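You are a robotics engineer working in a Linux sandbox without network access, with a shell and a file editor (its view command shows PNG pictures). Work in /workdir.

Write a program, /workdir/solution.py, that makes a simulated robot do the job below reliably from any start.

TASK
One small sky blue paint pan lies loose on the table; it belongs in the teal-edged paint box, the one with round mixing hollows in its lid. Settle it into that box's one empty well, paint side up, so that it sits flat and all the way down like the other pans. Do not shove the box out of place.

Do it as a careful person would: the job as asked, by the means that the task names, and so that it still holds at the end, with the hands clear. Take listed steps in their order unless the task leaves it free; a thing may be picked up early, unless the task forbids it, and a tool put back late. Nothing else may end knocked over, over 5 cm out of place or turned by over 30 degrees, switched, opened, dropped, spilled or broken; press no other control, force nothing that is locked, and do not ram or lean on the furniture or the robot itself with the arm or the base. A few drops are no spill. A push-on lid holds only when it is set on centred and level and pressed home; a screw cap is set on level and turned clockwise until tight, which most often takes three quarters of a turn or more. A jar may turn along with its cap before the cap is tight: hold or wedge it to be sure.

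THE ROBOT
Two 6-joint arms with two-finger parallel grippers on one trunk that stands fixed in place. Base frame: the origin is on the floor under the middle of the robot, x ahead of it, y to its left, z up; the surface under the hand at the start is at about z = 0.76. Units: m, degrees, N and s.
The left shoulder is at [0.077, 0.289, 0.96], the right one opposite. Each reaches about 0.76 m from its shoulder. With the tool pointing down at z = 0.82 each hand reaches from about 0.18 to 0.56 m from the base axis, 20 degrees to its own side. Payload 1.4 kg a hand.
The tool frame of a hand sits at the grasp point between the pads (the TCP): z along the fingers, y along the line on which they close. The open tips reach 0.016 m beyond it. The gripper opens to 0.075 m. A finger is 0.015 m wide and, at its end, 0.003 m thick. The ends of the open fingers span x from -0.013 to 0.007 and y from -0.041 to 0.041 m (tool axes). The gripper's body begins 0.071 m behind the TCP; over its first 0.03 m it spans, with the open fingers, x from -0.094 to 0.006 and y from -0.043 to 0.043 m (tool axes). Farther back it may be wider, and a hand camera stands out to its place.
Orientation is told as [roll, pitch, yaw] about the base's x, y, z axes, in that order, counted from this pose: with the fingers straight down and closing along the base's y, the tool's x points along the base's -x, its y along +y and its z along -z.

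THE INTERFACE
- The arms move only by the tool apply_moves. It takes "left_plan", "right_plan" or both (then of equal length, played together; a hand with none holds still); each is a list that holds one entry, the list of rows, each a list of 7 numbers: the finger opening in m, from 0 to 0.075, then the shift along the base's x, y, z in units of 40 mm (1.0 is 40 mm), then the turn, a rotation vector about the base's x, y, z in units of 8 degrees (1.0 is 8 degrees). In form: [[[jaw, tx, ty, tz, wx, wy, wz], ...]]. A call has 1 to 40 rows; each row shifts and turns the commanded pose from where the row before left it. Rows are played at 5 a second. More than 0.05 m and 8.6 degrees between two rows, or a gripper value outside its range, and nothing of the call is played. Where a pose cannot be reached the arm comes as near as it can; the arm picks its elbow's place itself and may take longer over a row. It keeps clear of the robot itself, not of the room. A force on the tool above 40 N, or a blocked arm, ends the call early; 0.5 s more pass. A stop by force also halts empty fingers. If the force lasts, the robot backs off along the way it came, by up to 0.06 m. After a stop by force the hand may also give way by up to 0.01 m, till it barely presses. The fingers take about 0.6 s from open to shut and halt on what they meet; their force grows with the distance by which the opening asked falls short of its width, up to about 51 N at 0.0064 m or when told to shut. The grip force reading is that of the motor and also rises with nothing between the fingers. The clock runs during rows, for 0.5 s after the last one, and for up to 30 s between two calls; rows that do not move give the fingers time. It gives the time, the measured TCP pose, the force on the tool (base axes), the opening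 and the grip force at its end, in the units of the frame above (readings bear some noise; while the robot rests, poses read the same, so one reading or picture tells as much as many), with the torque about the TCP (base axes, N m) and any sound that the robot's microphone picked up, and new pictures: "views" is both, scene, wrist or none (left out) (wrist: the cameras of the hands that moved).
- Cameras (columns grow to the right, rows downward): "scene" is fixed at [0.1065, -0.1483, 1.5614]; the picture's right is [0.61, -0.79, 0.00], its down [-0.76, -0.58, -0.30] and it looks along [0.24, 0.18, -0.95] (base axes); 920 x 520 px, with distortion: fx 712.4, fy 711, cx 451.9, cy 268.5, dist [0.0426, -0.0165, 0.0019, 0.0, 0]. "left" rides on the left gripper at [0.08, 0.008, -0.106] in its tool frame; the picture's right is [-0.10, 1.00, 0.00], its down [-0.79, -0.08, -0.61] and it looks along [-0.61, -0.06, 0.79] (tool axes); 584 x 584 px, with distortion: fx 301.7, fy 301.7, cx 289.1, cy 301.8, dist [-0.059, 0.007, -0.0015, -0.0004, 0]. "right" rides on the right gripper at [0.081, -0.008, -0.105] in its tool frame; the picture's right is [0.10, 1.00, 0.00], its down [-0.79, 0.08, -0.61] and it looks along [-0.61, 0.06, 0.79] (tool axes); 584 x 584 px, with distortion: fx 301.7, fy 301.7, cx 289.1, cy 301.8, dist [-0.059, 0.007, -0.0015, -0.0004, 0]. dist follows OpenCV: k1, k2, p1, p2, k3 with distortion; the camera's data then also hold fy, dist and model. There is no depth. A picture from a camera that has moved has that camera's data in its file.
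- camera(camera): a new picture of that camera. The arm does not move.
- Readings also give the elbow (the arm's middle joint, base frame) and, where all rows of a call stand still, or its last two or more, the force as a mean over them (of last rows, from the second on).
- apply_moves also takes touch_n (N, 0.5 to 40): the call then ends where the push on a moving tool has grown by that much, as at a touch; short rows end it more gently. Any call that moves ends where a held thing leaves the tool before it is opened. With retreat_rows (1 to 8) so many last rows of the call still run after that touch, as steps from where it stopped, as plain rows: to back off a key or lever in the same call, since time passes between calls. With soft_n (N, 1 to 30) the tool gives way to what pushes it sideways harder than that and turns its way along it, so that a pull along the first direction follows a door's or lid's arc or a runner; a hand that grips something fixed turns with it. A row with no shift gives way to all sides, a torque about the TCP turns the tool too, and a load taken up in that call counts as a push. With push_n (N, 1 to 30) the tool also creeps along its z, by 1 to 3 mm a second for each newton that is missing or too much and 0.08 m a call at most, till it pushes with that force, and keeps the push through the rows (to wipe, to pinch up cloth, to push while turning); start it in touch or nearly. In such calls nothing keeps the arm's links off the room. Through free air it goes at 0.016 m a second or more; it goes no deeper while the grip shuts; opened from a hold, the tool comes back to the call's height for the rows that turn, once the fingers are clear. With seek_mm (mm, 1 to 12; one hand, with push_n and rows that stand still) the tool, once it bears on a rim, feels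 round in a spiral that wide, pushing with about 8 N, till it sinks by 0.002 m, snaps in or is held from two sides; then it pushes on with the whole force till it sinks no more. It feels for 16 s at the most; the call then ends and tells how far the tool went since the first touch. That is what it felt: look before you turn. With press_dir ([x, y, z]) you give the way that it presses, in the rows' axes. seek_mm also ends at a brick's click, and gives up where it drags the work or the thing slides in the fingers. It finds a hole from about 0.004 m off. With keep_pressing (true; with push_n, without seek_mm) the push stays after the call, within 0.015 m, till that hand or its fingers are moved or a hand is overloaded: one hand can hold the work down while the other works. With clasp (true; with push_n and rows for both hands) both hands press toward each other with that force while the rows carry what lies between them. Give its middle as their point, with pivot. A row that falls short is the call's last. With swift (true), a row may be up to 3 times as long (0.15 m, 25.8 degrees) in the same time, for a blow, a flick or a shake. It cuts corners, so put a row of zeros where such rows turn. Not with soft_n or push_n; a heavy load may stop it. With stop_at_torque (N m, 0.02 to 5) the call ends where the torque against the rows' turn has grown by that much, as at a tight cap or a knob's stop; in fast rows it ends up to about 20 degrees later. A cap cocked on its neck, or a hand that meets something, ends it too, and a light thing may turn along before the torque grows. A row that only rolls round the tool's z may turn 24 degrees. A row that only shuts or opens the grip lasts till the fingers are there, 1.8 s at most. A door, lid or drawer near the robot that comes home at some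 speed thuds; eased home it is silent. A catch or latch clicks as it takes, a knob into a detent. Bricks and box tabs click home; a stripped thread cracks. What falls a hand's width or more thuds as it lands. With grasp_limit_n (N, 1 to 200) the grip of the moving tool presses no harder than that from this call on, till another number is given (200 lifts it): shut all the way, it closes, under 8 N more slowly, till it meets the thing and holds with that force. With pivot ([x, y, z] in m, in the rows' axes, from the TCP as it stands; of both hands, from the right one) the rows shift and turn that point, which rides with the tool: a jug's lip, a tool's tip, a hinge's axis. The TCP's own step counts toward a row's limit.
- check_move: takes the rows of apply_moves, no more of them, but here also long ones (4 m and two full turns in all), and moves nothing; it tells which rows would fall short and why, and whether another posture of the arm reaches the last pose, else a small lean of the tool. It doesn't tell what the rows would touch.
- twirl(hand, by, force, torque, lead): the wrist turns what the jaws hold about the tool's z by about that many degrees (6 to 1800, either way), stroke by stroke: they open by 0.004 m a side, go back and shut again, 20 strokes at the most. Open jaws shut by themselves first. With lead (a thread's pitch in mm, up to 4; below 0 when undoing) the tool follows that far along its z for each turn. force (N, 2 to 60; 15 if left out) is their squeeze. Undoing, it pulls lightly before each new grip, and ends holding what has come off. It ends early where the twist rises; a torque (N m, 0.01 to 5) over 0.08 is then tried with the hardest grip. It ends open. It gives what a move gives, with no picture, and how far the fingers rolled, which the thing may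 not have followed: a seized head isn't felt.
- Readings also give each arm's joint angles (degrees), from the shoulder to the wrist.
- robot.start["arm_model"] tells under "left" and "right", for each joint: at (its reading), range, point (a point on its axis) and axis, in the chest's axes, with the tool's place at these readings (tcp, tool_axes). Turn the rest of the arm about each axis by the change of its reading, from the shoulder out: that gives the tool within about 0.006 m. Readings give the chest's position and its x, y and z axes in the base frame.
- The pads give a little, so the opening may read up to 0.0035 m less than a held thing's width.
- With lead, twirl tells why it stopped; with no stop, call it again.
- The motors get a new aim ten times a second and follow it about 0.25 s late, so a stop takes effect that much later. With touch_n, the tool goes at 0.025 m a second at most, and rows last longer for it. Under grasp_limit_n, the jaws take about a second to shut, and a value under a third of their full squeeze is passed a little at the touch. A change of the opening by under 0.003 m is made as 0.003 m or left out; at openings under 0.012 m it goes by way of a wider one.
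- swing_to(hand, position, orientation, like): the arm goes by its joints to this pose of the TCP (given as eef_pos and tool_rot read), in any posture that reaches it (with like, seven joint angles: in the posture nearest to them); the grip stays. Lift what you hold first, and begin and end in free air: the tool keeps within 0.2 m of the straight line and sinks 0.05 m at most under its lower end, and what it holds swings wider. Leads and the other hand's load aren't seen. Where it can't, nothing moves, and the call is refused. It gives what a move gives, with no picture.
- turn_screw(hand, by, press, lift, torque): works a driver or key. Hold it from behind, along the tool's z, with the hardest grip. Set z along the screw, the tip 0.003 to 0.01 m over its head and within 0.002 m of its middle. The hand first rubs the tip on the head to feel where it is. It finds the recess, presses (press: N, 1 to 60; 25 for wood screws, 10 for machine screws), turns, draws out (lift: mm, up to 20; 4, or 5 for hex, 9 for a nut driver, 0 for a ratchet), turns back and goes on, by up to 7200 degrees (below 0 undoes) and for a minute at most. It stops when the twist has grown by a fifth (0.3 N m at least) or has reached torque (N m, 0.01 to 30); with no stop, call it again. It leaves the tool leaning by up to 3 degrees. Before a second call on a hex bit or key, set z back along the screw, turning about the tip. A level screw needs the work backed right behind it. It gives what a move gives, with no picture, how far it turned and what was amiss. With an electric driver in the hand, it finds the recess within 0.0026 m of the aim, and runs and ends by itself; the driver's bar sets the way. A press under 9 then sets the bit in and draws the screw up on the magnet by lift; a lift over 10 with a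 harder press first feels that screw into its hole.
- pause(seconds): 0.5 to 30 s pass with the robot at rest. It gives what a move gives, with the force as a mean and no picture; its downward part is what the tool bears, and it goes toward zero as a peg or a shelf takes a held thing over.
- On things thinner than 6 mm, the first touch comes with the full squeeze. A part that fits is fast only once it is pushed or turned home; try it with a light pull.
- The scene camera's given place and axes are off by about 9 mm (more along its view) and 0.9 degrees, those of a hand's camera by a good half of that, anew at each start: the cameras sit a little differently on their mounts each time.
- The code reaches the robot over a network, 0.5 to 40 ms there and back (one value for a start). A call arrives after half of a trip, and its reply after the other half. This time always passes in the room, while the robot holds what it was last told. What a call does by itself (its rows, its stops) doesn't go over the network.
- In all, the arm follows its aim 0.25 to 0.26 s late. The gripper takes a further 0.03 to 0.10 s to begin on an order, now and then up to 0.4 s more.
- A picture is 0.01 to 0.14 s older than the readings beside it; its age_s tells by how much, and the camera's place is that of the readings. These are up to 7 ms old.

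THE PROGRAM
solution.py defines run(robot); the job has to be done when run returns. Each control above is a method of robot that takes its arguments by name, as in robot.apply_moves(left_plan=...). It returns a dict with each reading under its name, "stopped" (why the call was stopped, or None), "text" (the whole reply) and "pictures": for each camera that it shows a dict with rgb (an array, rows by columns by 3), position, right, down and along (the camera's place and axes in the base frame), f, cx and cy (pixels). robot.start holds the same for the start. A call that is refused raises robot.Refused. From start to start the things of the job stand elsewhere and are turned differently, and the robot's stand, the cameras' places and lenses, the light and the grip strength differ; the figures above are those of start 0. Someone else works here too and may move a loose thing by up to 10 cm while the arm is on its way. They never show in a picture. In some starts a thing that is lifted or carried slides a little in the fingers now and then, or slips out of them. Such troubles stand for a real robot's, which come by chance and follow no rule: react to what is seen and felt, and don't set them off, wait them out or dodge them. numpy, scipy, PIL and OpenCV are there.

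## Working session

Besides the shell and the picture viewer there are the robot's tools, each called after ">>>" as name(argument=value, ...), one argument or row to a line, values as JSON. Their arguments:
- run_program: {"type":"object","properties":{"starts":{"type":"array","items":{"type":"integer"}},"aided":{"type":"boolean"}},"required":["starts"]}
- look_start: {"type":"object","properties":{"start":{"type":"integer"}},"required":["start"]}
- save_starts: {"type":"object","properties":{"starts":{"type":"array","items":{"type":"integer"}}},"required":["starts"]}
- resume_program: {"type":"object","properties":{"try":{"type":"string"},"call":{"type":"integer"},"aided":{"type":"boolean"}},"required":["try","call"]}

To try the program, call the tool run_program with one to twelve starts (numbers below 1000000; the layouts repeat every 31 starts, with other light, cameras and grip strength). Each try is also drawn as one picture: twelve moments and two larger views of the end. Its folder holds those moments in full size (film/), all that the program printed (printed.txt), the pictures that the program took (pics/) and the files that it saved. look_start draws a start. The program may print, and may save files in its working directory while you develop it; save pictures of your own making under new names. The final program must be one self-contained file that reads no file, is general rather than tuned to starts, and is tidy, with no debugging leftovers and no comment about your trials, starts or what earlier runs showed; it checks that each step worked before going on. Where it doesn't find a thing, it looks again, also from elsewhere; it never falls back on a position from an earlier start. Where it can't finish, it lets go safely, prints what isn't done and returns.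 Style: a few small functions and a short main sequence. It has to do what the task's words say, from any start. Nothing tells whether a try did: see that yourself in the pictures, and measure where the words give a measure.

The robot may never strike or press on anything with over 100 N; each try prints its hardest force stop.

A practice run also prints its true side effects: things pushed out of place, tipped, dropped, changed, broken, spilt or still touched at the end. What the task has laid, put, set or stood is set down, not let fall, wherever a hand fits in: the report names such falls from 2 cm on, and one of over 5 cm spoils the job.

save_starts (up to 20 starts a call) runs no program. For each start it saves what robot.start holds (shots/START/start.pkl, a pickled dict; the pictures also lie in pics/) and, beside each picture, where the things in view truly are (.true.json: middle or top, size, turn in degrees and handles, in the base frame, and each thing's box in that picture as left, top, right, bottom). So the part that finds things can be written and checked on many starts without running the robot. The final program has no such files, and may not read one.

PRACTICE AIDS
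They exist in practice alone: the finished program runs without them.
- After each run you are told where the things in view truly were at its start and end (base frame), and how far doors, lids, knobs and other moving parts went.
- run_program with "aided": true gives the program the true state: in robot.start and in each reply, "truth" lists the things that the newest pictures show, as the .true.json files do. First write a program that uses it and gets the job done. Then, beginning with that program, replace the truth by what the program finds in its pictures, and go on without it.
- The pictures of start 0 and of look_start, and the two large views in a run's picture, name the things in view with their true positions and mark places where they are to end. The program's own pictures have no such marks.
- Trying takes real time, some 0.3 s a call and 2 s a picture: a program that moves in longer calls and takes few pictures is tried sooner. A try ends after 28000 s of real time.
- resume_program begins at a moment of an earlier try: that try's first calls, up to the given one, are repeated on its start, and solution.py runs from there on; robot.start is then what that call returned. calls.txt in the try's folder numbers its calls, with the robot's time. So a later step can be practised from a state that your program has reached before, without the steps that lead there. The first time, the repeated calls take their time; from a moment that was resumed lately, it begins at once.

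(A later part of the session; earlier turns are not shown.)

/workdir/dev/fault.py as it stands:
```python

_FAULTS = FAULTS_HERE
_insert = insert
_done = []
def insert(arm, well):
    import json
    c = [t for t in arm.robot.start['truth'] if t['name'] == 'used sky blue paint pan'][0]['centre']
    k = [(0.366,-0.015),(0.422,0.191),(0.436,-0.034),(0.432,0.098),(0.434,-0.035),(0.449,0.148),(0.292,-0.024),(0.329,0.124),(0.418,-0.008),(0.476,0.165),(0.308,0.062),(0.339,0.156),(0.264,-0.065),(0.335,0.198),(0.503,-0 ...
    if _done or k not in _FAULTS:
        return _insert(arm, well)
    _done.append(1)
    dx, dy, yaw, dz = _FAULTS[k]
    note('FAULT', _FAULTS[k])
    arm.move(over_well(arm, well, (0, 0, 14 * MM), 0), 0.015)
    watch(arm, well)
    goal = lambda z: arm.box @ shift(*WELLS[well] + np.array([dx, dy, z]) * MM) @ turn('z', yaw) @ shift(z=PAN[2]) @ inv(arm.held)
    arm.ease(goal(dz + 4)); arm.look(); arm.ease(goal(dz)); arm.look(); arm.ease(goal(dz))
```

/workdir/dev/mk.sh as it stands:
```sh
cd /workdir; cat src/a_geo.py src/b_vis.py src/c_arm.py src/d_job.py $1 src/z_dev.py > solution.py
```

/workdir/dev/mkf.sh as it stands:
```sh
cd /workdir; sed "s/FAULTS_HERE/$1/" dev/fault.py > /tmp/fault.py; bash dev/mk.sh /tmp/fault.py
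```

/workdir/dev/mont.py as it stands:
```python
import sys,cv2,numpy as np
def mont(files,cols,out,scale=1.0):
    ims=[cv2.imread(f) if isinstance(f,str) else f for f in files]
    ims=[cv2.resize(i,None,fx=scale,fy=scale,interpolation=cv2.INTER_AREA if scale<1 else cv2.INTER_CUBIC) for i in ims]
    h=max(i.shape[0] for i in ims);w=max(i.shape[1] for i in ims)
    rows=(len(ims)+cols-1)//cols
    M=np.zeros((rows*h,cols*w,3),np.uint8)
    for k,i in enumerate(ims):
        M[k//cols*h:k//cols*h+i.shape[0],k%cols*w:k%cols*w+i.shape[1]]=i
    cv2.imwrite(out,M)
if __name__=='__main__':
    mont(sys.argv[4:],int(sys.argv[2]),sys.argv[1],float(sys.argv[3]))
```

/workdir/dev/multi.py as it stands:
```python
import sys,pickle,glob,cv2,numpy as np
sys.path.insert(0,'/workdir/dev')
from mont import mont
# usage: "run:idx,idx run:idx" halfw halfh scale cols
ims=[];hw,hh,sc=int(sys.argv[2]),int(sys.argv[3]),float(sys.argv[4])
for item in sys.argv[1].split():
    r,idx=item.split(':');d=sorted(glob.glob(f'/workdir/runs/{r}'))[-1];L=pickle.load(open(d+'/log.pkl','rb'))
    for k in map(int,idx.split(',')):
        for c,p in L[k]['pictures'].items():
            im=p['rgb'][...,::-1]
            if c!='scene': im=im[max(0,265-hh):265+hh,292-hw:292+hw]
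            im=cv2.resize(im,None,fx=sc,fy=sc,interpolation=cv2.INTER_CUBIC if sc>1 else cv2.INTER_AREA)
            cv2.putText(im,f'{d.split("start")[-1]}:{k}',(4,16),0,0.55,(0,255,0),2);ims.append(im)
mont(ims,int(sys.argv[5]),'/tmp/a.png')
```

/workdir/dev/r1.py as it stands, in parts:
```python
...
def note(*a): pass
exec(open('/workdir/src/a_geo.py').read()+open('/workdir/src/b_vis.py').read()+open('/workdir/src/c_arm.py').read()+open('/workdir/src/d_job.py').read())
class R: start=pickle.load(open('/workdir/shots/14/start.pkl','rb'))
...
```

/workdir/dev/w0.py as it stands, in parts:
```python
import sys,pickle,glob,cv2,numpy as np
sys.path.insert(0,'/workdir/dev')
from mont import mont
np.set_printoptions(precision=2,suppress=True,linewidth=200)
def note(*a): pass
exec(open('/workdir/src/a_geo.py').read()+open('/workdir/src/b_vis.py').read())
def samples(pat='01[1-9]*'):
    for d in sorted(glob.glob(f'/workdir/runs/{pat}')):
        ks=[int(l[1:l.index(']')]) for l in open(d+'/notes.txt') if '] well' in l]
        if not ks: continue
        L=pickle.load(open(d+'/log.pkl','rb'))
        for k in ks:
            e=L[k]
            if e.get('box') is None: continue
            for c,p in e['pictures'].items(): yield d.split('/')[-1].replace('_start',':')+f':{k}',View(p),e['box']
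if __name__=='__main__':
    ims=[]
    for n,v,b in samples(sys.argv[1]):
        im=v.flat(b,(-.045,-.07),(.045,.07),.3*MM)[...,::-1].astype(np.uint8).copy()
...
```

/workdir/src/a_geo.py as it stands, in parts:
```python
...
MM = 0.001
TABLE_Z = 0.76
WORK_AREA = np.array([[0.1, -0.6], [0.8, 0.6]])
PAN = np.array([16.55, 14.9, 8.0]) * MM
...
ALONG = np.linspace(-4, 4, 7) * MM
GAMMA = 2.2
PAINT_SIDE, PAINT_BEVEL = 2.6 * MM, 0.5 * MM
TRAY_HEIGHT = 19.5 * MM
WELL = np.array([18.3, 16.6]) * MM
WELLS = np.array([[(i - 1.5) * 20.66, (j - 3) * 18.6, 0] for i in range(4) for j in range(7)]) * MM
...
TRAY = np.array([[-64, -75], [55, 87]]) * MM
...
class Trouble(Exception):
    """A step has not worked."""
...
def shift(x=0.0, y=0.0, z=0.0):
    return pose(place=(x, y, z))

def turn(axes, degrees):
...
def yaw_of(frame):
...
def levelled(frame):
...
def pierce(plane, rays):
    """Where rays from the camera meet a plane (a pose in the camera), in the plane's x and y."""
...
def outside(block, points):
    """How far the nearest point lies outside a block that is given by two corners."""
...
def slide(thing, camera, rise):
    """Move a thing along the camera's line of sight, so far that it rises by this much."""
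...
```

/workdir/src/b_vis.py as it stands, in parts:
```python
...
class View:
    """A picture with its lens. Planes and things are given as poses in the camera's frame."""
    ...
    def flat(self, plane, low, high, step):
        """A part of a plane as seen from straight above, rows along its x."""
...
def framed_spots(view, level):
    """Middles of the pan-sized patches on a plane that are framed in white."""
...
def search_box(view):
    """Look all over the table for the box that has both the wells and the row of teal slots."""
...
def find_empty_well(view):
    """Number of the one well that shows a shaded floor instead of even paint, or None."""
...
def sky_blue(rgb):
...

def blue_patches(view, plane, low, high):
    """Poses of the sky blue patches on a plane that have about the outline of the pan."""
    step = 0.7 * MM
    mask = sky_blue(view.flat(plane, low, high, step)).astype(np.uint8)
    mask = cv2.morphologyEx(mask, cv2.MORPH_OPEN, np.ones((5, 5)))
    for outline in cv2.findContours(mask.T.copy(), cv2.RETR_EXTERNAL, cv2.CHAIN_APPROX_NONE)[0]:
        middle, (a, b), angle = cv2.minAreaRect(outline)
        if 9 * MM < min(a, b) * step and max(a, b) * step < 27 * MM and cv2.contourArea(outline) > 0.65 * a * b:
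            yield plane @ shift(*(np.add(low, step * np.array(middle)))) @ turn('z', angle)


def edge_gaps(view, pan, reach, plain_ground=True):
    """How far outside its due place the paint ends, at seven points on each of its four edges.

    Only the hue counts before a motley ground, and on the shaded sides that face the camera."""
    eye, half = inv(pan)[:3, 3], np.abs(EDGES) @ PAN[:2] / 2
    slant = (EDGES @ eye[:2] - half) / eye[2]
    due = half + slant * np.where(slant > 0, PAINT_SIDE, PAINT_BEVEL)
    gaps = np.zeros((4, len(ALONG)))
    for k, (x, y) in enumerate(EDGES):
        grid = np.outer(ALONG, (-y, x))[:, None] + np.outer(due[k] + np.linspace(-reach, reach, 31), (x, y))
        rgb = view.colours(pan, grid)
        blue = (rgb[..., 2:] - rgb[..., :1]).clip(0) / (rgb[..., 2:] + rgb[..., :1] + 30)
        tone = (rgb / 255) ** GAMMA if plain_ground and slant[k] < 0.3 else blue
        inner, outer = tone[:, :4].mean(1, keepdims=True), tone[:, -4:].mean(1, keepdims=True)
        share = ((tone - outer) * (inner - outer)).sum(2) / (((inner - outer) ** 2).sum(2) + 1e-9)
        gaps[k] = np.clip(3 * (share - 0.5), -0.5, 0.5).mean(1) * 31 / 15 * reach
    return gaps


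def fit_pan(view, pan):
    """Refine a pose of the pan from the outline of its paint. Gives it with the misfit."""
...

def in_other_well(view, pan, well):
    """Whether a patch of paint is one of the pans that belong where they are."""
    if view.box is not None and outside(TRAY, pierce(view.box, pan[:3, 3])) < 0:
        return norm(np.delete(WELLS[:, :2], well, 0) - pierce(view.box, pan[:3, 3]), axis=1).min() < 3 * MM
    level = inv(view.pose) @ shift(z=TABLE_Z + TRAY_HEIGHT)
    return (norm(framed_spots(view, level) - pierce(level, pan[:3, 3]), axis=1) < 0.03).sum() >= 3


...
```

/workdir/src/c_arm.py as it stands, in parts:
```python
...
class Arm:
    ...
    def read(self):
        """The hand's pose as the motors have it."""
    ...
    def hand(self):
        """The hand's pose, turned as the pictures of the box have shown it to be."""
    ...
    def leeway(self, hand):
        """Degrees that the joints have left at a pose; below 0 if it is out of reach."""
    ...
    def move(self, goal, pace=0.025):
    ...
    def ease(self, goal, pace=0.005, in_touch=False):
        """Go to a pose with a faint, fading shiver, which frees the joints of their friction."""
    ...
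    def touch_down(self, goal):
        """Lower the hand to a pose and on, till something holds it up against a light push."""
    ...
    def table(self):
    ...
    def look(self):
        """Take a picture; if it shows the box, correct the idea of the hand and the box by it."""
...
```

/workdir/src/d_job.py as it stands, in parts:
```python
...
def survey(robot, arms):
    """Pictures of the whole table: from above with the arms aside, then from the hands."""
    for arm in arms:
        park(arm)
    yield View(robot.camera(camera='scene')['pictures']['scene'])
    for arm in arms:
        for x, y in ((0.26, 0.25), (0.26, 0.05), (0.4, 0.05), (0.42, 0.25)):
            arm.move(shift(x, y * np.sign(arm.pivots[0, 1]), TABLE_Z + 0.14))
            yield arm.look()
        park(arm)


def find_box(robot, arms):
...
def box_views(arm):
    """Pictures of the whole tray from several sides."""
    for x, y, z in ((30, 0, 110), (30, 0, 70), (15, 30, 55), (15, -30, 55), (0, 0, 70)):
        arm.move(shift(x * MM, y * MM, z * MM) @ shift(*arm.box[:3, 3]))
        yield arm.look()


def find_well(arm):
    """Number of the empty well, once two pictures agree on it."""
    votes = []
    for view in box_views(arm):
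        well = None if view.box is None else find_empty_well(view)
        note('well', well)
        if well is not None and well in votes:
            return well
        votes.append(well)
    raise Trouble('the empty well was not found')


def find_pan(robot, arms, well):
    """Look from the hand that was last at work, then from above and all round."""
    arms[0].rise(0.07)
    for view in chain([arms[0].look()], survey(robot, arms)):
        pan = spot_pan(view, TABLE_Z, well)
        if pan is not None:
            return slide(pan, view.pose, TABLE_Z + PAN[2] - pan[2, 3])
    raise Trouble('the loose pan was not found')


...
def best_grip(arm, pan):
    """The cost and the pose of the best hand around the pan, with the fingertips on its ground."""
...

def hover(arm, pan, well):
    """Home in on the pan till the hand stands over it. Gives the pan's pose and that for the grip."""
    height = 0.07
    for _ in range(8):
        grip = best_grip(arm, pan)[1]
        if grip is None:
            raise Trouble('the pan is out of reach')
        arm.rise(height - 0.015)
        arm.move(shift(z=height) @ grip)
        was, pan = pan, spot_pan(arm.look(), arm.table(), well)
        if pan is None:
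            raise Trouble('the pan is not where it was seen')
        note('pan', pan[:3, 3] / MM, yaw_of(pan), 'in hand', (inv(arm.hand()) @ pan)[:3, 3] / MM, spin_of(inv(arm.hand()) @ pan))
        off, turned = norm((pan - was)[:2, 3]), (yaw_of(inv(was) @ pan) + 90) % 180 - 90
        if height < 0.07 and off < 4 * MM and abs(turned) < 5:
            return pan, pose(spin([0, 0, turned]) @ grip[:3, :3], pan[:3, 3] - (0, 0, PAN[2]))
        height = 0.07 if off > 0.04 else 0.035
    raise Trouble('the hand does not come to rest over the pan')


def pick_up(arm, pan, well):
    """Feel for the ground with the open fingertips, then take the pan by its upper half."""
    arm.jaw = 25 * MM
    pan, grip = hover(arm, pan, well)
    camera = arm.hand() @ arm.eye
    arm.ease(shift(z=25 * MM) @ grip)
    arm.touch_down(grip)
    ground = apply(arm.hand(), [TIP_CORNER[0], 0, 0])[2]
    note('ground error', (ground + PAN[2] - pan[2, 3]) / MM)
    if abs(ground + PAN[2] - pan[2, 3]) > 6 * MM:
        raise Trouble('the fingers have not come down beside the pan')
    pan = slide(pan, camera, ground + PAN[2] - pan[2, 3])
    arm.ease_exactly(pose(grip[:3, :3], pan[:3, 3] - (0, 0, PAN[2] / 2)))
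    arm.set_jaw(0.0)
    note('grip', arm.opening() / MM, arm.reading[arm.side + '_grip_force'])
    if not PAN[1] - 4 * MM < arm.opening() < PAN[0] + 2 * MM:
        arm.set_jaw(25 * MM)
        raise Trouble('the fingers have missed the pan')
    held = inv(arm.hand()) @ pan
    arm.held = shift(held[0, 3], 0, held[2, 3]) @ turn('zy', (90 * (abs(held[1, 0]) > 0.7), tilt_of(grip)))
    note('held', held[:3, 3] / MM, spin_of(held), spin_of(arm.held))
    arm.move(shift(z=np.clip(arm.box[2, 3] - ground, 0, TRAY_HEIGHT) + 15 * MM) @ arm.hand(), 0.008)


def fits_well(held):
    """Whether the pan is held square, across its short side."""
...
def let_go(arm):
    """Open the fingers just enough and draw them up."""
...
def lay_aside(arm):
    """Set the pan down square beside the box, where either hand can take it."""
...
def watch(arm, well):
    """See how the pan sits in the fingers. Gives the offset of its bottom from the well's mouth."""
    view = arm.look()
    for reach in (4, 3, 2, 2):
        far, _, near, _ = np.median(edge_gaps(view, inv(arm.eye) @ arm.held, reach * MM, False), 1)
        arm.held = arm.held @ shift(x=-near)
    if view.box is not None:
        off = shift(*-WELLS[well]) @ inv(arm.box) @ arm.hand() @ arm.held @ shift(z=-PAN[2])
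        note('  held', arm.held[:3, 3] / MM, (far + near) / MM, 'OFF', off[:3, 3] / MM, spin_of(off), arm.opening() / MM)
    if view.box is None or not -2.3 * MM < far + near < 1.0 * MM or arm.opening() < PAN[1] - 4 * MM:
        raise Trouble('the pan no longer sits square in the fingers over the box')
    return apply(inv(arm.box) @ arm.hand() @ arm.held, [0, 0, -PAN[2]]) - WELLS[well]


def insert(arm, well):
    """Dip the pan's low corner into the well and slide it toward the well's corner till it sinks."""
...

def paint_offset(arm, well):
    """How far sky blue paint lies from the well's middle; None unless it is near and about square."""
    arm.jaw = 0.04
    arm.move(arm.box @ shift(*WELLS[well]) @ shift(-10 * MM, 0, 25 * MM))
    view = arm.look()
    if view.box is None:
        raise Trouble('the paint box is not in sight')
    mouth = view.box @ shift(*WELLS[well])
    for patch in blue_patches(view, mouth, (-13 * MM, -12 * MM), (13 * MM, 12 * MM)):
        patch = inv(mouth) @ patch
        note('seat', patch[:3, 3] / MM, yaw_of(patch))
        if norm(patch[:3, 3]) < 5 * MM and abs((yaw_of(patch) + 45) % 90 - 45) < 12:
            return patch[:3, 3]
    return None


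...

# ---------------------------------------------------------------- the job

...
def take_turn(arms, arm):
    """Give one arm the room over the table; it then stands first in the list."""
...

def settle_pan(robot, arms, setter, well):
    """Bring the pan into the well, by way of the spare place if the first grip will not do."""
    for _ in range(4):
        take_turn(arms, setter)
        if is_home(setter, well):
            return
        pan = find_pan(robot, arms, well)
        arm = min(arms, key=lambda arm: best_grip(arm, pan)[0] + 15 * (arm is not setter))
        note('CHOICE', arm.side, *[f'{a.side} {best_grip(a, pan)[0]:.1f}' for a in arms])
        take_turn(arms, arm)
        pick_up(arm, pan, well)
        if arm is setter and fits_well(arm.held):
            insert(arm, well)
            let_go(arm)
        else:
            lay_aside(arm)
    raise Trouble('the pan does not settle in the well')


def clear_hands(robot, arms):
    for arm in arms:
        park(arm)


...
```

```bash
cd /workdir && for d in runs/015*; do echo == $d; sed -n '/FAULT/,$p' $d/notes.txt | grep -E 'FAULT|TROUBLE|CHOICE|seat|felt|ground|TRUE|grip' | tr -s ' ' | cut -c1-100 | head -24 | tr '\n' ';'; echo; done
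```

```text
== runs/015_start10
[30] FAULT (-2.5, -2.5, 0, 1);[32] TRUE [0.295, -0.049, 0.796] -90.00 1;[34] TRUE [0.292, -0.053, 0.789] -90.00 0;[36] TRUE [0.291, -0.053, 0.786] -91.00 0;[43] TRUE [0.296, -0.049, 0.783] -78.00 41;[43] seat [5.10 1.99 0.00] 29.74;[67] TROUBLE the loose pan was not found;[70] seat [5.26 1.90 0.00] 30.96;[94] TROUBLE the loose pan was not found;[97] seat [5.26 1.90 0.00] 30.96;[121] TROUBLE the loose pan was not found;[124] seat [5.31 1.93 0.00] 30.96;[148] TROUBLE the loose pan was not found;[151] seat [4.92 1.86 0.00] 26.57;[175] TROUBLE the loose pan was not found;[178] seat [5.25 2.03 0.00] 30.96;[202] TROUBLE the loose pan was not found;[205] seat [5.22 2.08 0.00] 30.96;[229] TROUBLE the loose pan was not found;
== runs/015_start12
[29] FAULT (110, -20, 20, 10);[31] TRUE [0.288, -0.141, 0.797] -90.00 0;[33] TRUE [0.402, -0.164, 0.8] -70.00 0;[35] TRUE [0.403, -0.164, 0.798] -70.00 0;[42] TRUE [0.402, -0.165, 0.78] -74.00 10;[44] CHOICE right right 96.3 left 136.8;[53] ground error -4.34;[55] grip 15.20 15.70;[58] TRUE [0.295, -0.149, 0.792] -89.00 12;[60] TRUE [0.298, -0.148, 0.788] -89.00 13;[62] TRUE [0.3, -0.146, 0.785] -89.00 12;[64] TRUE [0.3, -0.146, 0.785] -90.00 13;[66] TRUE [0.294, -0.15, 0.783] -89.00 13;[72] TRUE [0.296, -0.149, 0.775] -90.00 0;[72] seat [-0.05 -0.10 0.00] 90.00;[79] felt [ 0.95 1.03 -0.76];[80] TRUE [0.296, -0.149, 0.775] -89.00 0;[80] felt [ 1.23 -0.16 -0.94];[83] seat [-0.05 -0.10 0.00] 90.00;
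== runs/015_start17
[31] FAULT (0, 0, 18, 1);[33] TRUE [0.293, -0.098, 0.798] 91.00 1;[35] TRUE [0.295, -0.101, 0.792] 108.00 1;[37] TRUE [0.296, -0.099, 0.786] 108.00 1;[44] TRUE [0.295, -0.1, 0.784] 108.00 0;[44] seat [ 3.48 -1.26 -0.00] 18.43;[46] CHOICE right right 99.4 left 98.5;[53] TROUBLE the pan is not where it was seen;[57] seat [ 3.27 -0.98 0.00] 18.43;[59] CHOICE right right 96.7 left 96.6;[64] TROUBLE the pan is not where it was seen;[67] seat [ 3.87 -1.71 0.00] 18.43;[69] CHOICE right right 96.6 left 96.7;[74] TROUBLE the pan is not where it was seen;[78] seat [ 3.77 -1.39 0.00] 18.43;[80] CHOICE right right 96.6 left 96.7;[91] TROUBLE the pan is not where it was seen;[94] seat [ 3.80 -1.50 0.00] 18.43;[96] CHOICE right right 96.6 left 96.7;[109] TROUBLE the pan is not where it was seen;[113] seat [ 3.94 -1.57 0.00] 18.43;[115] CHOICE right right 96.7 left 96.7;[124] TROUBLE the pan is not where it was seen;[127] seat [ 3.80 -1.50 0.00] 18.43;
== runs/015_start20
[30] FAULT (0, 9, 5, 1);[32] TRUE [0.295, -0.098, 0.796] -90.00 1;[34] TRUE [0.296, -0.091, 0.789] -85.00 1;[36] TRUE [0.296, -0.091, 0.784] -85.00 1;[43] TRUE [0.297, -0.091, 0.784] -85.00 0;[43] seat [4.85 6.90 0.00] 90.00;[45] CHOICE right right 96.1 left 96.1;[54] ground error -2.86;[56] grip 14.40 16.10;[59] TRUE [0.294, -0.098, 0.796] -89.00 5;[61] TRUE [0.294, -0.099, 0.789] -90.00 6;[63] TRUE [0.295, -0.098, 0.784] -90.00 6;[65] TRUE [0.295, -0.098, 0.784] -89.00 6;[67] TRUE [0.295, -0.1, 0.783] -90.00 6;[69] TRUE [0.294, -0.101, 0.781] -90.00 6;[75] TRUE [0.294, -0.099, 0.775] -90.00 0;[75] seat [-0.40 0.25 0.00] 90.00;[83] felt [-0.44 0.94 -1.76];[84] TRUE [0.295, -0.099, 0.775] -90.00 0;[84] felt [-0.44 0.11 -1.19];[87] seat [-0.40 0.25 0.00] 90.00;
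== runs/015_start22
[30] FAULT (0, -37, 0, 1);[32] TRUE [0.295, -0.098, 0.795] 90.00 1;[34] TRUE [0.295, -0.135, 0.789] 90.00 0;[36] TRUE [0.295, -0.136, 0.785] 90.00 0;[43] TRUE [0.295, -0.137, 0.783] 90.00 2;[45] CHOICE right right 98.9 left 112.9;[48] TROUBLE the pan is not where it was seen;[54] CHOICE right right 98.9 left 113.6;[57] TROUBLE the pan is not where it was seen;[63] CHOICE right right 98.9 left 113.7;[68] TROUBLE the pan is not where it was seen;[74] CHOICE right right 98.9 left 112.9;[77] TROUBLE the pan is not where it was seen;[83] CHOICE right right 98.9 left 113.6;[88] TROUBLE the pan is not where it was seen;[94] CHOICE right right 98.9 left 112.7;[97] TROUBLE the pan is not where it was seen;[103] CHOICE right right 96.0 left 101.3;[106] TROUBLE the pan is not where it was seen;
== runs/015_start28
[31] FAULT (0, 52, 0, 14);[33] TRUE [0.295, -0.098, 0.798] -89.00 1;[35] TRUE [0.298, -0.049, 0.803] -90.00 1;[37] TRUE [0.295, -0.046, 0.8] -90.00 1;[43] TRUE [0.291, 0.009, 0.764] 64.00 0;[45] CHOICE right right 0.9 left 0.9;[53] ground error -1.59;[56] grip 14.80 16.30;[59] TRUE [0.291, -0.093, 0.798] 91.00 6;[61] TRUE [0.296, -0.096, 0.79] 91.00 6;[63] TRUE [0.296, -0.098, 0.789] 91.00 6;[65] TRUE [0.297, -0.097, 0.784] 91.00 6;[67] TRUE [0.297, -0.098, 0.784] 91.00 6;[69] TRUE [0.295, -0.1, 0.782] 90.00 6;[75] TRUE [0.295, -0.099, 0.775] 90.00 0;[75] seat [-0.75 0.25 0.00] 90.00;[82] felt [ 0.16 1.10 -1.47];[83] felt [ 0.23 0.78 -1.38];[86] seat [-0.75 0.25 0.00] 90.00;
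== runs/015_start6
[30] FAULT (0, 3, 0, 1);[32] TRUE [0.292, -0.144, 0.799] 90.00 0;[34] TRUE [0.294, -0.146, 0.79] 91.00 0;[36] TRUE [0.296, -0.145, 0.784] 91.00 0;[43] TRUE [0.295, -0.148, 0.779] 90.00 37;[43] seat [ 1.00 -0.80 0.00] 90.00;[48] felt [ 1.42 -0.64 3.95];[50] felt [ 1.23 -1.47 3.95];[53] TRUE [0.295, -0.148, 0.779] 90.00 36;[53] seat [ 1.00 -0.80 0.00] 90.00;[58] felt [ 1.53 -0.50 4.05];[60] felt [ 1.48 -1.29 4.09];[63] seat [ 1.00 -1.15 0.00] 90.00;[69] felt [ 1.83 -1.31 2.96];[71] felt [ 1.98 -2.09 3.52];[74] seat [ 1.00 -1.15 0.00] 90.00;[76] CHOICE right right 98.8 left 114.2;[93] TROUBLE the pan is not where it was seen;[97] seat [ 1.00 -1.15 0.00] 90.00;[102] felt [ 1.96 -1.06 4.36];[104] felt [ 1.93 -1.11 4.23];[107] seat [ 1.00 -1.15 0.00] 90.00;[112] felt [ 1.57 -1.14 3.54];[114] felt [ 1.67 -1.99 3.60];
== runs/015_start8
[32] FAULT (3, 0, 0, 1);[34] TRUE [0.292, -0.098, 0.796] 90.00 1;[36] TRUE [0.299, -0.099, 0.79] 90.00 1;[38] TRUE [0.298, -0.099, 0.786] 90.00 1;[45] TRUE [0.298, -0.1, 0.784] 90.00 0;[45] seat [ 5.55 -0.45 0.00] 90.00;[47] CHOICE right right 96.1 left 96.1;[50] TROUBLE the pan is not where it was seen;[54] seat [ 5.55 -0.80 0.00] 90.00;[56] CHOICE right right 96.1 left 96.2;[68] ground error -11.25;[68] TROUBLE the fingers have not come down beside the pan;[72] seat [ 5.55 -0.80 0.00] 90.00;[74] CHOICE right right 96.1 left 96.2;[92] ground error -11.01;[92] TROUBLE the fingers have not come down beside the pan;[96] TRUE [0.299, -0.101, 0.784] 90.00 0;[96] seat [ 5.55 -1.50 -0.00] 90.00;[98] CHOICE right right 98.9 left 99.1;[113] TROUBLE the pan is not where it was seen;[117] seat [ 5.55 -1.15 0.00] 90.00;[119] CHOICE right right 98.9 left 99.1;[141] ground error -5.46;[144] grip 14.60 19.00;
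```

```bash
cd /workdir && sed -n '/^\[4[4-9]\]/,/^\[53\] TROUBLE/p' runs/015_start17/notes.txt | grep -E 'fits|pan ' | tr -s ' ' | cut -c1-220; echo; sed -n '/^\[4[4-9]\]/,/^\[48\] TROUBLE/p' runs/015_start22/notes.txt | grep -E 'fits|pan ' | tr -s ' ' | cut -c1-220|head; python3 dev/multi.py "015*t17:44,53 015*t22:43,48 015*t10:43,45 015*t6:43,93 015*t8:45,50 015*t20:43,45" 80 70 2.6 4
```

```text
[46] fits [284.08 -89.41 804.10] 0.51 [283.62 -89.21 804.75] 0.42
[49] fits [289.11 -88.76 791.73] 0.23 [289.16 -88.73 791.88] 0.73
[49] pan [289.11 -88.76 791.73] 13.23 in hand [ 4.39 13.94 -35.84] [ -0.55 -1.14 -89.79]
[51] fits [284.66 -91.25 804.42] 0.49 [284.17 -91.30 805.11] 0.34
[51] pan [284.17 -91.30 805.11] 107.20 in hand [ -3.59 -2.36 -12.45] [ 0.09 -0.49 93.24]
[53] fits
[53] TROUBLE the pan is not where it was seen

[45] fits [ 289.71 -133.09 799.38] 0.38 [ 290.19 -133.04 798.77] 0.52
[48] fits [ 294.76 -134.04 789.47] 0.82 [ 296.40 -140.64 802.43] 0.62
[48] TROUBLE the pan is not where it was seen
```

View /tmp/a.png

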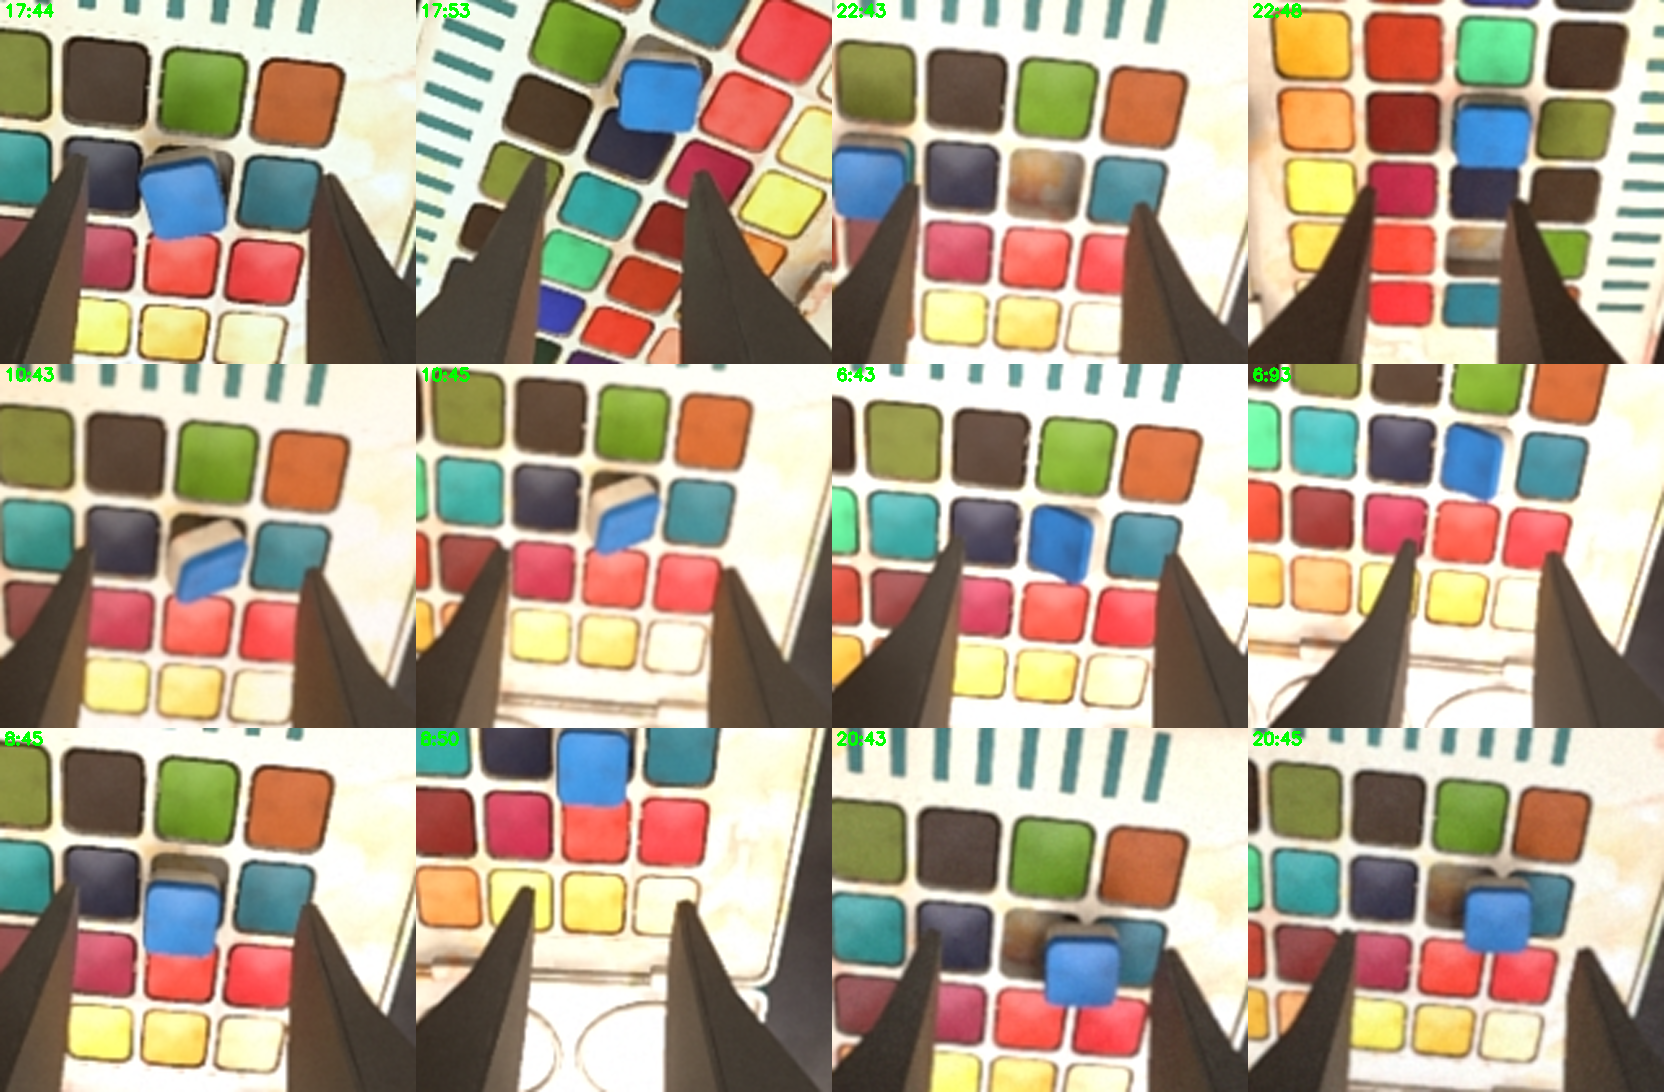

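```bash
cd /workdir && cat > dev/w2.py <<'EOF'
from w0 import *
def az(v,b):
    rgb=v.flat(b,*TRAY,0.7*MM); w=np.percentile(rgb,80,(0,1)); rgb=rgb/w
    a=cv2.blur(np.diff(rgb,axis=2).min(2).astype(np.float32),(9,9))
    ij=np.round((WELLS[:,:2]-TRAY[0])/(.7*MM)).astype(int)
    m=a.copy(); i,j=ij[12]; m[i-18:i+18,j-16:j+16]=0
    return w,a[i,j],m.max(),np.argmin(norm(ij-np.unravel_index(m.argmax(),m.shape),axis=1))
for d in sorted(glob.glob('/workdir/runs/01[345]*')):
    ks=[int(l[1:l.index(']')]) for l in open(d+'/notes.txt') if '] seat' in l]
    if not ks: continue
    L=pickle.load(open(d+'/log.pkl','rb'));e=L[ks[-1]]
    print(d[-11:],'%s %.2f %.2f %d'%az(View(e['pictures']['right']),e['box']))
o=[]
for s in range(40):
    S=pickle.load(open(f'/workdir/shots/{s}/start.pkl','rb'))
    for c in ('right','left'):
        v=View(S['pictures'][c]);b,n=search_box(v)
        if n>=22: o.append('%d%s %.2f/%d'%(s,c[0],*az(v,b)[2:]))
print(*o,sep='; ')
EOF
cd dev; python3 w2.py
```

```text
013_start24 [229.92 215.04 184.79] 0.27 0.10 13
/013_start3 [255.   254.87 252.87] 0.30 0.07 13
/013_start4 [251.88 236.35 207.58] 0.30 0.11 13
/013_start9 [245.   249.15 234.82] 0.30 0.13 13
/014_start0 [255.   254.32 235.49] 0.31 0.08 13
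/014_start1 [233.97 221.87 196.56] 0.30 0.10 13
014_start12 [255.   255.   251.77] 0.30 0.05 13
014_start14 [226.74 216.81 198.29] 0.31 0.11 13
014_start15 [247.93 227.82 200.23] 0.28 0.11 13
014_start19 [227.92 221.22 200.41] 0.30 0.11 13
/014_start2 [228.33 213.59 193.06] 0.32 0.14 13
014_start21 [248.4 225.  202.9] 0.30 0.14 13
/014_start5 [250.98 239.59 217.46] 0.32 0.11 13
/014_start7 [251.8  243.25 222.19] 0.30 0.11 13
015_start10 [255.   250.39 221.19] 0.06 0.11 13
015_start12 [255.   255.   253.14] 0.26 0.05 13
015_start17 [231.75 232.99 211.04] 0.23 0.10 13
015_start20 [244.43 232.01 210.54] 0.31 0.13 13
015_start28 [225.68 225.68 210.12] 0.31 0.12 13
/015_start6 [255.   254.47 233.25] 0.24 0.11 13
/015_start8 [248.13 240.34 216.66] 0.31 0.11 13
0r 0.04/13; 0l 0.06/13; 1r 0.09/13; 2r 0.08/13; 2l 0.07/13; 3r 0.09/13; 4r 0.06/13; 5r 0.08/13; 6r 0.07/13; 6l 0.09/13; 7r 0.09/13; 8r 0.08/13; 8l 0.07/13; 9r 0.11/13; 10r 0.10/13; 10l 0.02/13; 11r 0.06/13; 11l 0.10/13; 12r 0.04/13; 12l 0.03/13; 13r 0.05/13; 14r 0.07/13; 14l 0.08/13; 15r 0.05/13; 15l 0.06/13; 16r 0.06/13; 16l 0.12/13; 17r 0.07/13; 17l 0.08/13; 18r 0.05/13; 19r 0.06/13; 20r 0.09/13; 20l 0.08/13; 21r 0.11/13; 22r 0.07/13; 23r 0.10/13; 24r 0.06/13; 25r 0.09/13; 26r 0.06/13; 27r 0.09/13; 28r 0.08/13; 28l 0.08/13; 29r 0.05/13; 30r 0.08/13; 31r 0.05/13; 31l 0.05/13; 32r 0.11/13; 33r 0.06/13; 33l 0.07/13; 34r 0.05/13; 34l 0.06/13; 35r 0.05/13; 36r 0.10/13; 37r 0.06/13; 37l 0.08/13; 38r 0.09/13; 38l 0.07/13; 39r 0.06/13
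```

```bash
cd /workdir && cp -r src src_014 && python3 - <<'EOF'
s=open('src/b_vis.py').read()
a=s.index('def blue_patches');b=s.index('def edge_gaps')
s=s[:a]+'''def patches(mask, low):
    """Pose and size of each patch that is no larger than the pan, in a mask with its corner at low."""
    mask = cv2.morphologyEx(np.uint8(mask), cv2.MORPH_OPEN, np.ones((5, 5)))
    for outline in cv2.findContours(mask.T.copy(), cv2.RETR_EXTERNAL, cv2.CHAIN_APPROX_NONE)[0]:
        middle, size, angle = cv2.minAreaRect(outline)
        if max(size) * GRAIN < 27 * MM and cv2.contourArea(outline) > 0.65 * np.prod(size):
            quarters = round(angle / 90)
            yield (shift(*low + GRAIN * np.array(middle)) @ turn('z', angle - 90 * quarters),
                   GRAIN * np.roll(size, quarters))


def spot_on_tray(view):
    """Pose in the box of sky blue paint on or in the tray, or None. If it slopes, y is the level way."""
    low, high = TRAY[0] - 12 * MM, TRAY[1] + 12 * MM
    rgb = view.flat(view.box, low, high, GRAIN)
    azure = np.diff(rgb / np.percentile(rgb, 85, (0, 1))).min(2)
    found = [(paint, size) for paint, size in patches(azure > 0.18, low) if outside(TRAY, paint[:2, 3]) < 0]
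    if not found:
        return None
    paint, size = max(found, key=lambda patch: patch[1].prod())
    note('seat', (paint[:3, 3] - WELLS[12]) / MM, yaw_of(paint), size / MM)
    return paint if size[1] > PAN[1] - 2 * MM else paint @ turn('z', 90)


'''+s[b:]
a=s.index('def in_other_well')
s=s[:a]+'''def over_a_tray(view, patch):
    """Whether a patch of paint shows among the pans of a paint box."""
    if view.box is not None and outside(TRAY, pierce(view.box, patch[:3, 3])) < 0:
        return True
    level = inv(view.pose) @ shift(z=TABLE_Z + TRAY_HEIGHT)
    return (norm(framed_spots(view, level) - pierce(level, patch[:3, 3]), axis=1) < 0.03).sum() >= 3


def spot_pan(view, table):
    """Pose of the loose pan in the base frame, or None."""
    level = inv(view.pose) @ shift(z=table + PAN[2])
    blue = patches(sky_blue(view.flat(level, *WORK_AREA, GRAIN)), WORK_AREA[0])
    loose = [level @ patch for patch, size in blue if size.min() > 9 * MM and not over_a_tray(view, level @ patch)]
    fits = [fit_pan(view, patch @ turn('z', angle)) for patch in loose for angle in (0, 90)]
    pan, misfit = min(fits, key=lambda fit: fit[1], default=(None, np.inf))
    note('   fits', *[f'{(view.pose @ p)[:3, 3] / MM} {m / MM:.2f}' for p, m in fits])
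    return levelled(view.pose @ pan) if misfit < 0.45 * MM else None
'''
open('src/b_vis.py','w').write(s)
s=open('src/a_geo.py').read()
s=s.replace("GAMMA = 2.2\n","GAMMA = 2.2\nGRAIN = 0.7 * MM\n")
open('src/a_geo.py','w').write(s)

s=open('src/d_job.py').read()
s=s.replace("((30, 0, 110), (30, 0, 70), (15, 30, 55), (15, -30, 55), (0, 0, 70))","((30, 0, 65), (30, 0, 95), (15, 30, 55), (15, -30, 55), (0, 0, 130))")
s=s.replace('''    """Pictures of the whole tray from several sides."""
''','''    """Pictures of the whole tray from several sides."""
    arm.jaw = 0.06
''').replace('''        yield arm.look()


def find_well''','''        view = arm.look()
        if view.box is not None:
            yield view


def find_well''')
s=s.replace("well = None if view.box is None else find_empty_well(view)","well = find_empty_well(view)")
s=s.replace('''def find_pan(robot, arms, well):''','''def find_on_tray(arm):
    for view in box_views(arm):
        return spot_on_tray(view)
    raise Trouble('the paint box is no longer in sight')


def find_pan(robot, arms):''').replace("spot_pan(view, TABLE_Z, well)","spot_pan(view, TABLE_Z)").replace("arm.table(), well)","arm.table())")
s=s.replace('''def hover(arm, pan, well):
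    """Home in on the pan till the hand stands over it. Gives the pan's pose and that for the grip."""
    height = 0.07
''','''def hover(arm, pan):
    """Home in on the pan till the hand stands over it. Gives the pan's pose and that for the grip."""
    height, arm.jaw = 0.07, 25 * MM
''')
s=s.replace('''def pick_up(arm, pan, well):
    """Feel for the ground with the open fingertips, then take the pan by its upper half."""
    arm.jaw = 25 * MM
    pan, grip = hover(arm, pan, well)
''','''def hover_over_tray(arm, paint):
    """The same for a pan that has come to lie on the tray or askew in the well."""
    middle = slide(paint, inv(arm.box) @ arm.hand() @ arm.eye, PAN[2] / 2)
    middle = max((middle @ turn('z', yaw) for yaw in (0, 180)), key=lambda grip: arm.leeway(arm.box @ grip))
    arm.jaw = 32 * MM
    arm.move(arm.box @ middle @ shift(z=30 * MM))
    arm.look()
    return arm.box @ middle @ shift(z=PAN[2] / 2), arm.box @ middle @ shift(z=-PAN[2] / 2)


def pick_up(arm, pan, grip, height):
    """Feel for the ground with the open fingertips, then take the pan with them at a height over it."""
''').replace("pan[:3, 3] - (0, 0, PAN[2] / 2)))","pan[:3, 3] + (0, 0, height - PAN[2])))")
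a=s.index('def paint_offset');b=s.index('# ---------------------------------------------------------------- the job')
s=s[:a]+'''def looks_seated(paint, well):
    return paint is not None and norm(paint[:3, 3] - WELLS[well]) < 2 * MM and abs(yaw_of(paint)) < 10


def feels_flush(arm, well):
    """Press lightly on the pan with shut fingertips. Tells whether they come down to the tray's top."""
    arm.jaw = 0.0
    mouth = shift(*WELLS[well])
    arm.move(arm.box @ mouth @ shift(z=25 * MM))
    arm.look()
    arm.ease(arm.box @ mouth @ shift(z=10 * MM))
    arm.look()
    arm.touch_down(arm.box @ mouth @ shift(z=3 * MM))
    arm.look()
    height = (inv(arm.box) @ arm.hand())[2, 3]
    note('felt', ((inv(arm.box) @ arm.hand())[:3, 3] - WELLS[well]) / MM)
    arm.ease(shift(z=15 * MM) @ arm.hand())
    return height < 1 * MM


'''+s[b:]
a=s.index('def settle_pan');b=s.index('def clear_hands')
s=s[:a]+'''def fetch(robot, arms, setter, well):
    """Take the loose pan to the well, or to the spare place if the grip that it allows will not do."""
    pan = find_pan(robot, arms)
    arm = min(arms, key=lambda arm: best_grip(arm, pan)[0] + 15 * (arm is not setter))
    note('CHOICE', arm.side, *[f'{a.side} {best_grip(a, pan)[0]:.1f}' for a in arms])
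    take_turn(arms, arm)
    pick_up(arm, *hover(arm, pan), height=PAN[2] / 2)
    if arm is setter and fits_well(arm.held):
        insert(arm, well)
        let_go(arm)
    else:
        lay_aside(arm)


def settle_pan(robot, arms, setter, well):
    """Go on till the pan looks seated, feels flush and still looks seated after that."""
    for _ in range(5):
        take_turn(arms, setter)
        paint = find_on_tray(setter)
        if looks_seated(paint, well):
            flush = feels_flush(setter, well)
            paint = find_on_tray(setter)
            if flush and looks_seated(paint, well):
                return
        if paint is None:
            fetch(robot, arms, setter, well)
        else:
            pick_up(setter, *hover_over_tray(setter, paint), height=2 * MM)
            lay_aside(setter)
    raise Trouble('the pan does not settle in the well')


'''+s[b:]
open('src/d_job.py','w').write(s)
EOF
cat > dev/w3.py <<'EOF'
import w0
from w0 import *
w0.note=lambda *a: print(*['%.1f'%x if isinstance(x,np.floating) else x for x in a],end=' ')
for d in sorted(glob.glob('/workdir/runs/01[45]*')):
    ks=[int(l[1:l.index(']')]) for l in open(d+'/notes.txt') if '] seat' in l]
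    if not ks: ks=[43]
    L=pickle.load(open(d+'/log.pkl','rb'))
    print(d[-11:],end=' ')
    for k in (ks[0],ks[0]+2):
        e=L[k]
        if e.get('box') is None: continue
        v=View(e['pictures']['right']);v.box=e['box'];spot_on_tray(v)
    print()
EOF
cd dev; python3 w3.py
```

```text
/014_start0 seat [-0.22 -0.65  0.  ] 0.0 [14.7 13.3] seat [-0.57 -0.3   0.  ] 0.0 [14. 14.] 
/014_start1 seat [-0.57  0.05  0.  ] 0.0 [14.  13.3] seat [-0.92  0.05  0.  ] 0.0 [13.3 13.3] 
014_start12 seat [-0.57 -0.3   0.  ] 0.0 [14. 14.] seat [-0.92  0.05  0.  ] 0.0 [13.3 13.3] 
014_start14 seat [-0.92 -0.3   0.  ] 0.0 [14.7 14. ] seat [-1.27 -0.3   0.  ] 0.0 [14. 14.] 
014_start15 seat [-0.22 -0.3   0.  ] 0.0 [14.7 14. ] seat [-0.22 -0.3   0.  ] 0.0 [14.7 14. ] 
014_start19 seat [-0.22 -0.3   0.  ] 0.0 [14.7 14. ] seat [-0.92 -0.3   0.  ] 0.0 [13.3 14. ] 
/014_start2 seat [-0.92  0.4   0.  ] 0.0 [14.7 14. ] seat [-1.27  0.4   0.  ] 0.0 [14. 14.] 
014_start21 seat [-0.22 -0.3   0.  ] 0.0 [14.7 14. ] seat [-1.27  0.05  0.  ] 0.0 [12.6 13.3] 
/014_start5 seat [-0.22  0.4   0.  ] 0.0 [14.7 14. ] seat [-1.27  0.4   0.  ] 0.0 [14. 14.] 
/014_start7 seat [-0.22 -0.3   0.  ] 0.0 [14.7 14. ] seat [-0.22 -0.3   0.  ] 0.0 [14.7 14. ] 
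015_start10 seat [5.03 2.37 0.  ] 32.0 [ 9.05 17.14] seat [4.68 1.45 0.  ] 0.0 [13.3 11.9] 
015_start12 seat [ 0.13 -0.3   0.  ] 0.0 [14. 14.] seat [-0.57  0.05  0.  ] 0.0 [14.  13.3] 
015_start17 seat [ 3.91 -1.14  0.  ] 18.4 [16.38 15.5 ] seat [ 3.11 -1.3   0.  ] 15.9 [16.15 15.48] 
015_start20 seat [6.43 9.5  0.  ] 0.0 [15.4 14. ] seat [ 5.03 10.2   0.  ] 0.0 [15.4 15.4] 
015_start22 seat [  3.63 -39.15   0.  ] 0.0 [15.4 14.7] seat [  3.28 -38.8    0.  ] 0.0 [16.1 15.4] 
015_start28 seat [-0.57  0.4   0.  ] 0.0 [15.4 14. ] seat [-0.92  0.4   0.  ] 0.0 [14.7 14. ] 
/015_start6 seat [ 1.18 -0.3   0.  ] 0.0 [16.1 12.6] seat [-0.22 -0.3   0.  ] 0.0 [13.3 12.6] 
/015_start8 seat [ 7.13 -0.65  0.  ] 0.0 [15.4 14.7] seat [ 6.43 -0.65  0.  ] 0.0 [15.4 14.7] 
```

```bash
cd /workdir && ls src runs | tail -22 | tr '\n' ' ' && python3 - <<'EOF'
s=open('src/b_vis.py').read()
a=s.index('def patches');b=s.index('def edge_gaps')
s=s[:a]+'''def patches(mask, low, step):
    """Pose and size of each patch that is no larger than the pan, in a mask with its corner at low."""
    mask = cv2.morphologyEx(np.uint8(mask), cv2.MORPH_OPEN, np.ones((5, 5)))
    for outline in cv2.findContours(mask.T.copy(), cv2.RETR_EXTERNAL, cv2.CHAIN_APPROX_NONE)[0]:
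        middle, size, angle = cv2.minAreaRect(outline)
        if 9 * MM < max(size) * step < 27 * MM and cv2.contourArea(outline) > 0.6 * np.prod(size):
            quarters = round(angle / 90)
            yield (shift(*low + step * np.array(middle)) @ turn('z', angle - 90 * quarters),
                   step * np.roll(size, quarters))


def spot_on_tray(view):
    """Pose in the box of sky blue paint on or in the tray, or None. If it slopes, y is the level way."""
    step, low, high = 0.3 * MM, TRAY[0] - 12 * MM, TRAY[1] + 12 * MM
    rgb = cv2.GaussianBlur(view.flat(view.box, low, high, step), (0, 0), 1.5)
    azure = np.diff(rgb / np.percentile(rgb, 85, (0, 1))).min(2)
    found = [patch for patch in patches(azure > 0.18, low, step) if outside(TRAY, patch[0][:2, 3]) < 0]
    if not found:
        return None
    paint, size = max(found, key=lambda patch: patch[1].prod())
    note('seat', (paint[:3, 3] - WELLS[12]) / MM, yaw_of(paint), size / MM)
    return paint if size[1] > PAN[1] - 1.3 * MM else paint @ turn('z', 90)


'''+s[b:]
s=s.replace("blue = patches(sky_blue(view.flat(level, *WORK_AREA, GRAIN)), WORK_AREA[0])","step = 0.7 * MM\n    blue = patches(sky_blue(view.flat(level, *WORK_AREA, step)), WORK_AREA[0], step)")
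open('src/b_vis.py','w').write(s)
s=open('src/a_geo.py').read().replace("GRAIN = 0.7 * MM\n","");open('src/a_geo.py','w').write(s)
s=open('src/d_job.py').read()
s=s.replace("norm(paint[:3, 3] - WELLS[well]) < 2 * MM and abs(yaw_of(paint)) < 10","norm(paint[:3, 3] - WELLS[well]) < 2.5 * MM")
open('src/d_job.py','w').write(s)
EOF
grep -n GRAIN src/*.py; cd dev; python3 w3.py | tail -12
```

```text
014_start14 014_start15 014_start19 014_start2 014_start21 014_start5 014_start7 015_start10 015_start12 015_start17 015_start20 015_start22 015_start28 015_start6 015_start8  src: a_geo.py b_vis.py c_arm.py d_job.py z_dev.py /014_start2 seat [-0.72  0.15  0.  ] 0.0 [15.3 14.1] seat [-1.02  0.3   0.  ] 0.0 [14.7 14.4] 
014_start21 seat [-0.34 -0.08  0.  ] 1.9 [15.23 14.4 ] seat [-1.1   0.02  0.  ] 2.7 [13.9  14.24] 
/014_start5 seat [-0.42 -0.    0.  ] 0.0 [15.3 14.4] seat [-0.72  0.15  0.  ] 0.0 [14.7 14.1] 
/014_start7 seat [ 0.03 -0.15  0.  ] 0.0 [15.  14.1] seat [-0.27 -0.15  0.  ] 0.0 [15.  14.1] 
015_start10 seat [4.89 1.98 0.  ] 26.6 [ 9.39 16.9 ] seat [4.62 1.77 0.  ] 26.6 [ 9.79 16.77] 
015_start12 seat [ 0.18 -0.15  0.  ] 0.0 [15.3 14.1] seat [-0.42 -0.    0.  ] 0.0 [14.1 13.8] 
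015_start17 seat [ 3.81 -1.14  0.  ] 18.4 [16.32 15.56] seat [ 3.17 -1.26  0.  ] 16.7 [16.38 15.55] 
015_start20 seat [6.18 9.75 0.  ] 0.0 [15.9 14.7] seat [ 5.35 10.46  0.  ] 6.3 [16.13 16.17] 
015_start22 seat [  3.78 -39.3    0.  ] 0.0 [15.9 15.6] seat [  3.33 -38.85   0.  ] 0.0 [16.8 15.3] 
015_start28 seat [-0.57  0.45  0.  ] 0.0 [15.6 14.1] seat [-0.72  0.45  0.  ] 0.0 [15.3 14.1] 
/015_start6 seat [ 0.9  -0.73  0.  ] -1.8 [16.6  13.34] seat [-0.27 -0.45  0.  ] 0.0 [14.4 12.9] 
/015_start8 seat [ 7.08 -0.75  0.  ] 0.0 [15.9 15.3] seat [ 6.48 -0.9   0.  ] 0.0 [15.9 15. ] 
```

```bash
cd /workdir && sed -i 's/PAN\[1\] - 1.3 \* MM/PAN[1] - 1.1 * MM/' src/b_vis.py && bash dev/mkf.sh '{6:(0,3,0,1),8:(3.5,0.8,0,1),10:(-2.5,-2.5,0,1),17:(0,0,18,1),20:(-3,0,0,1),22:(0,-37,0,1),28:(0,-3,0,1)}' && cat > dev/fl.sh <<'EOF'
cd /workdir; for d in runs/$1*; do echo == $d; sed -n '/FAULT/,$p' $d/notes.txt | grep -E 'FAULT|TROUBLE|CHOICE|seat|felt|ground|TRUE|grip' | tr -s ' ' | sed -e '2,4d' | cut -c1-80 | head -${2:-14} | tr '\n' ';'; echo; done
EOF
```

```text
(no output)
```

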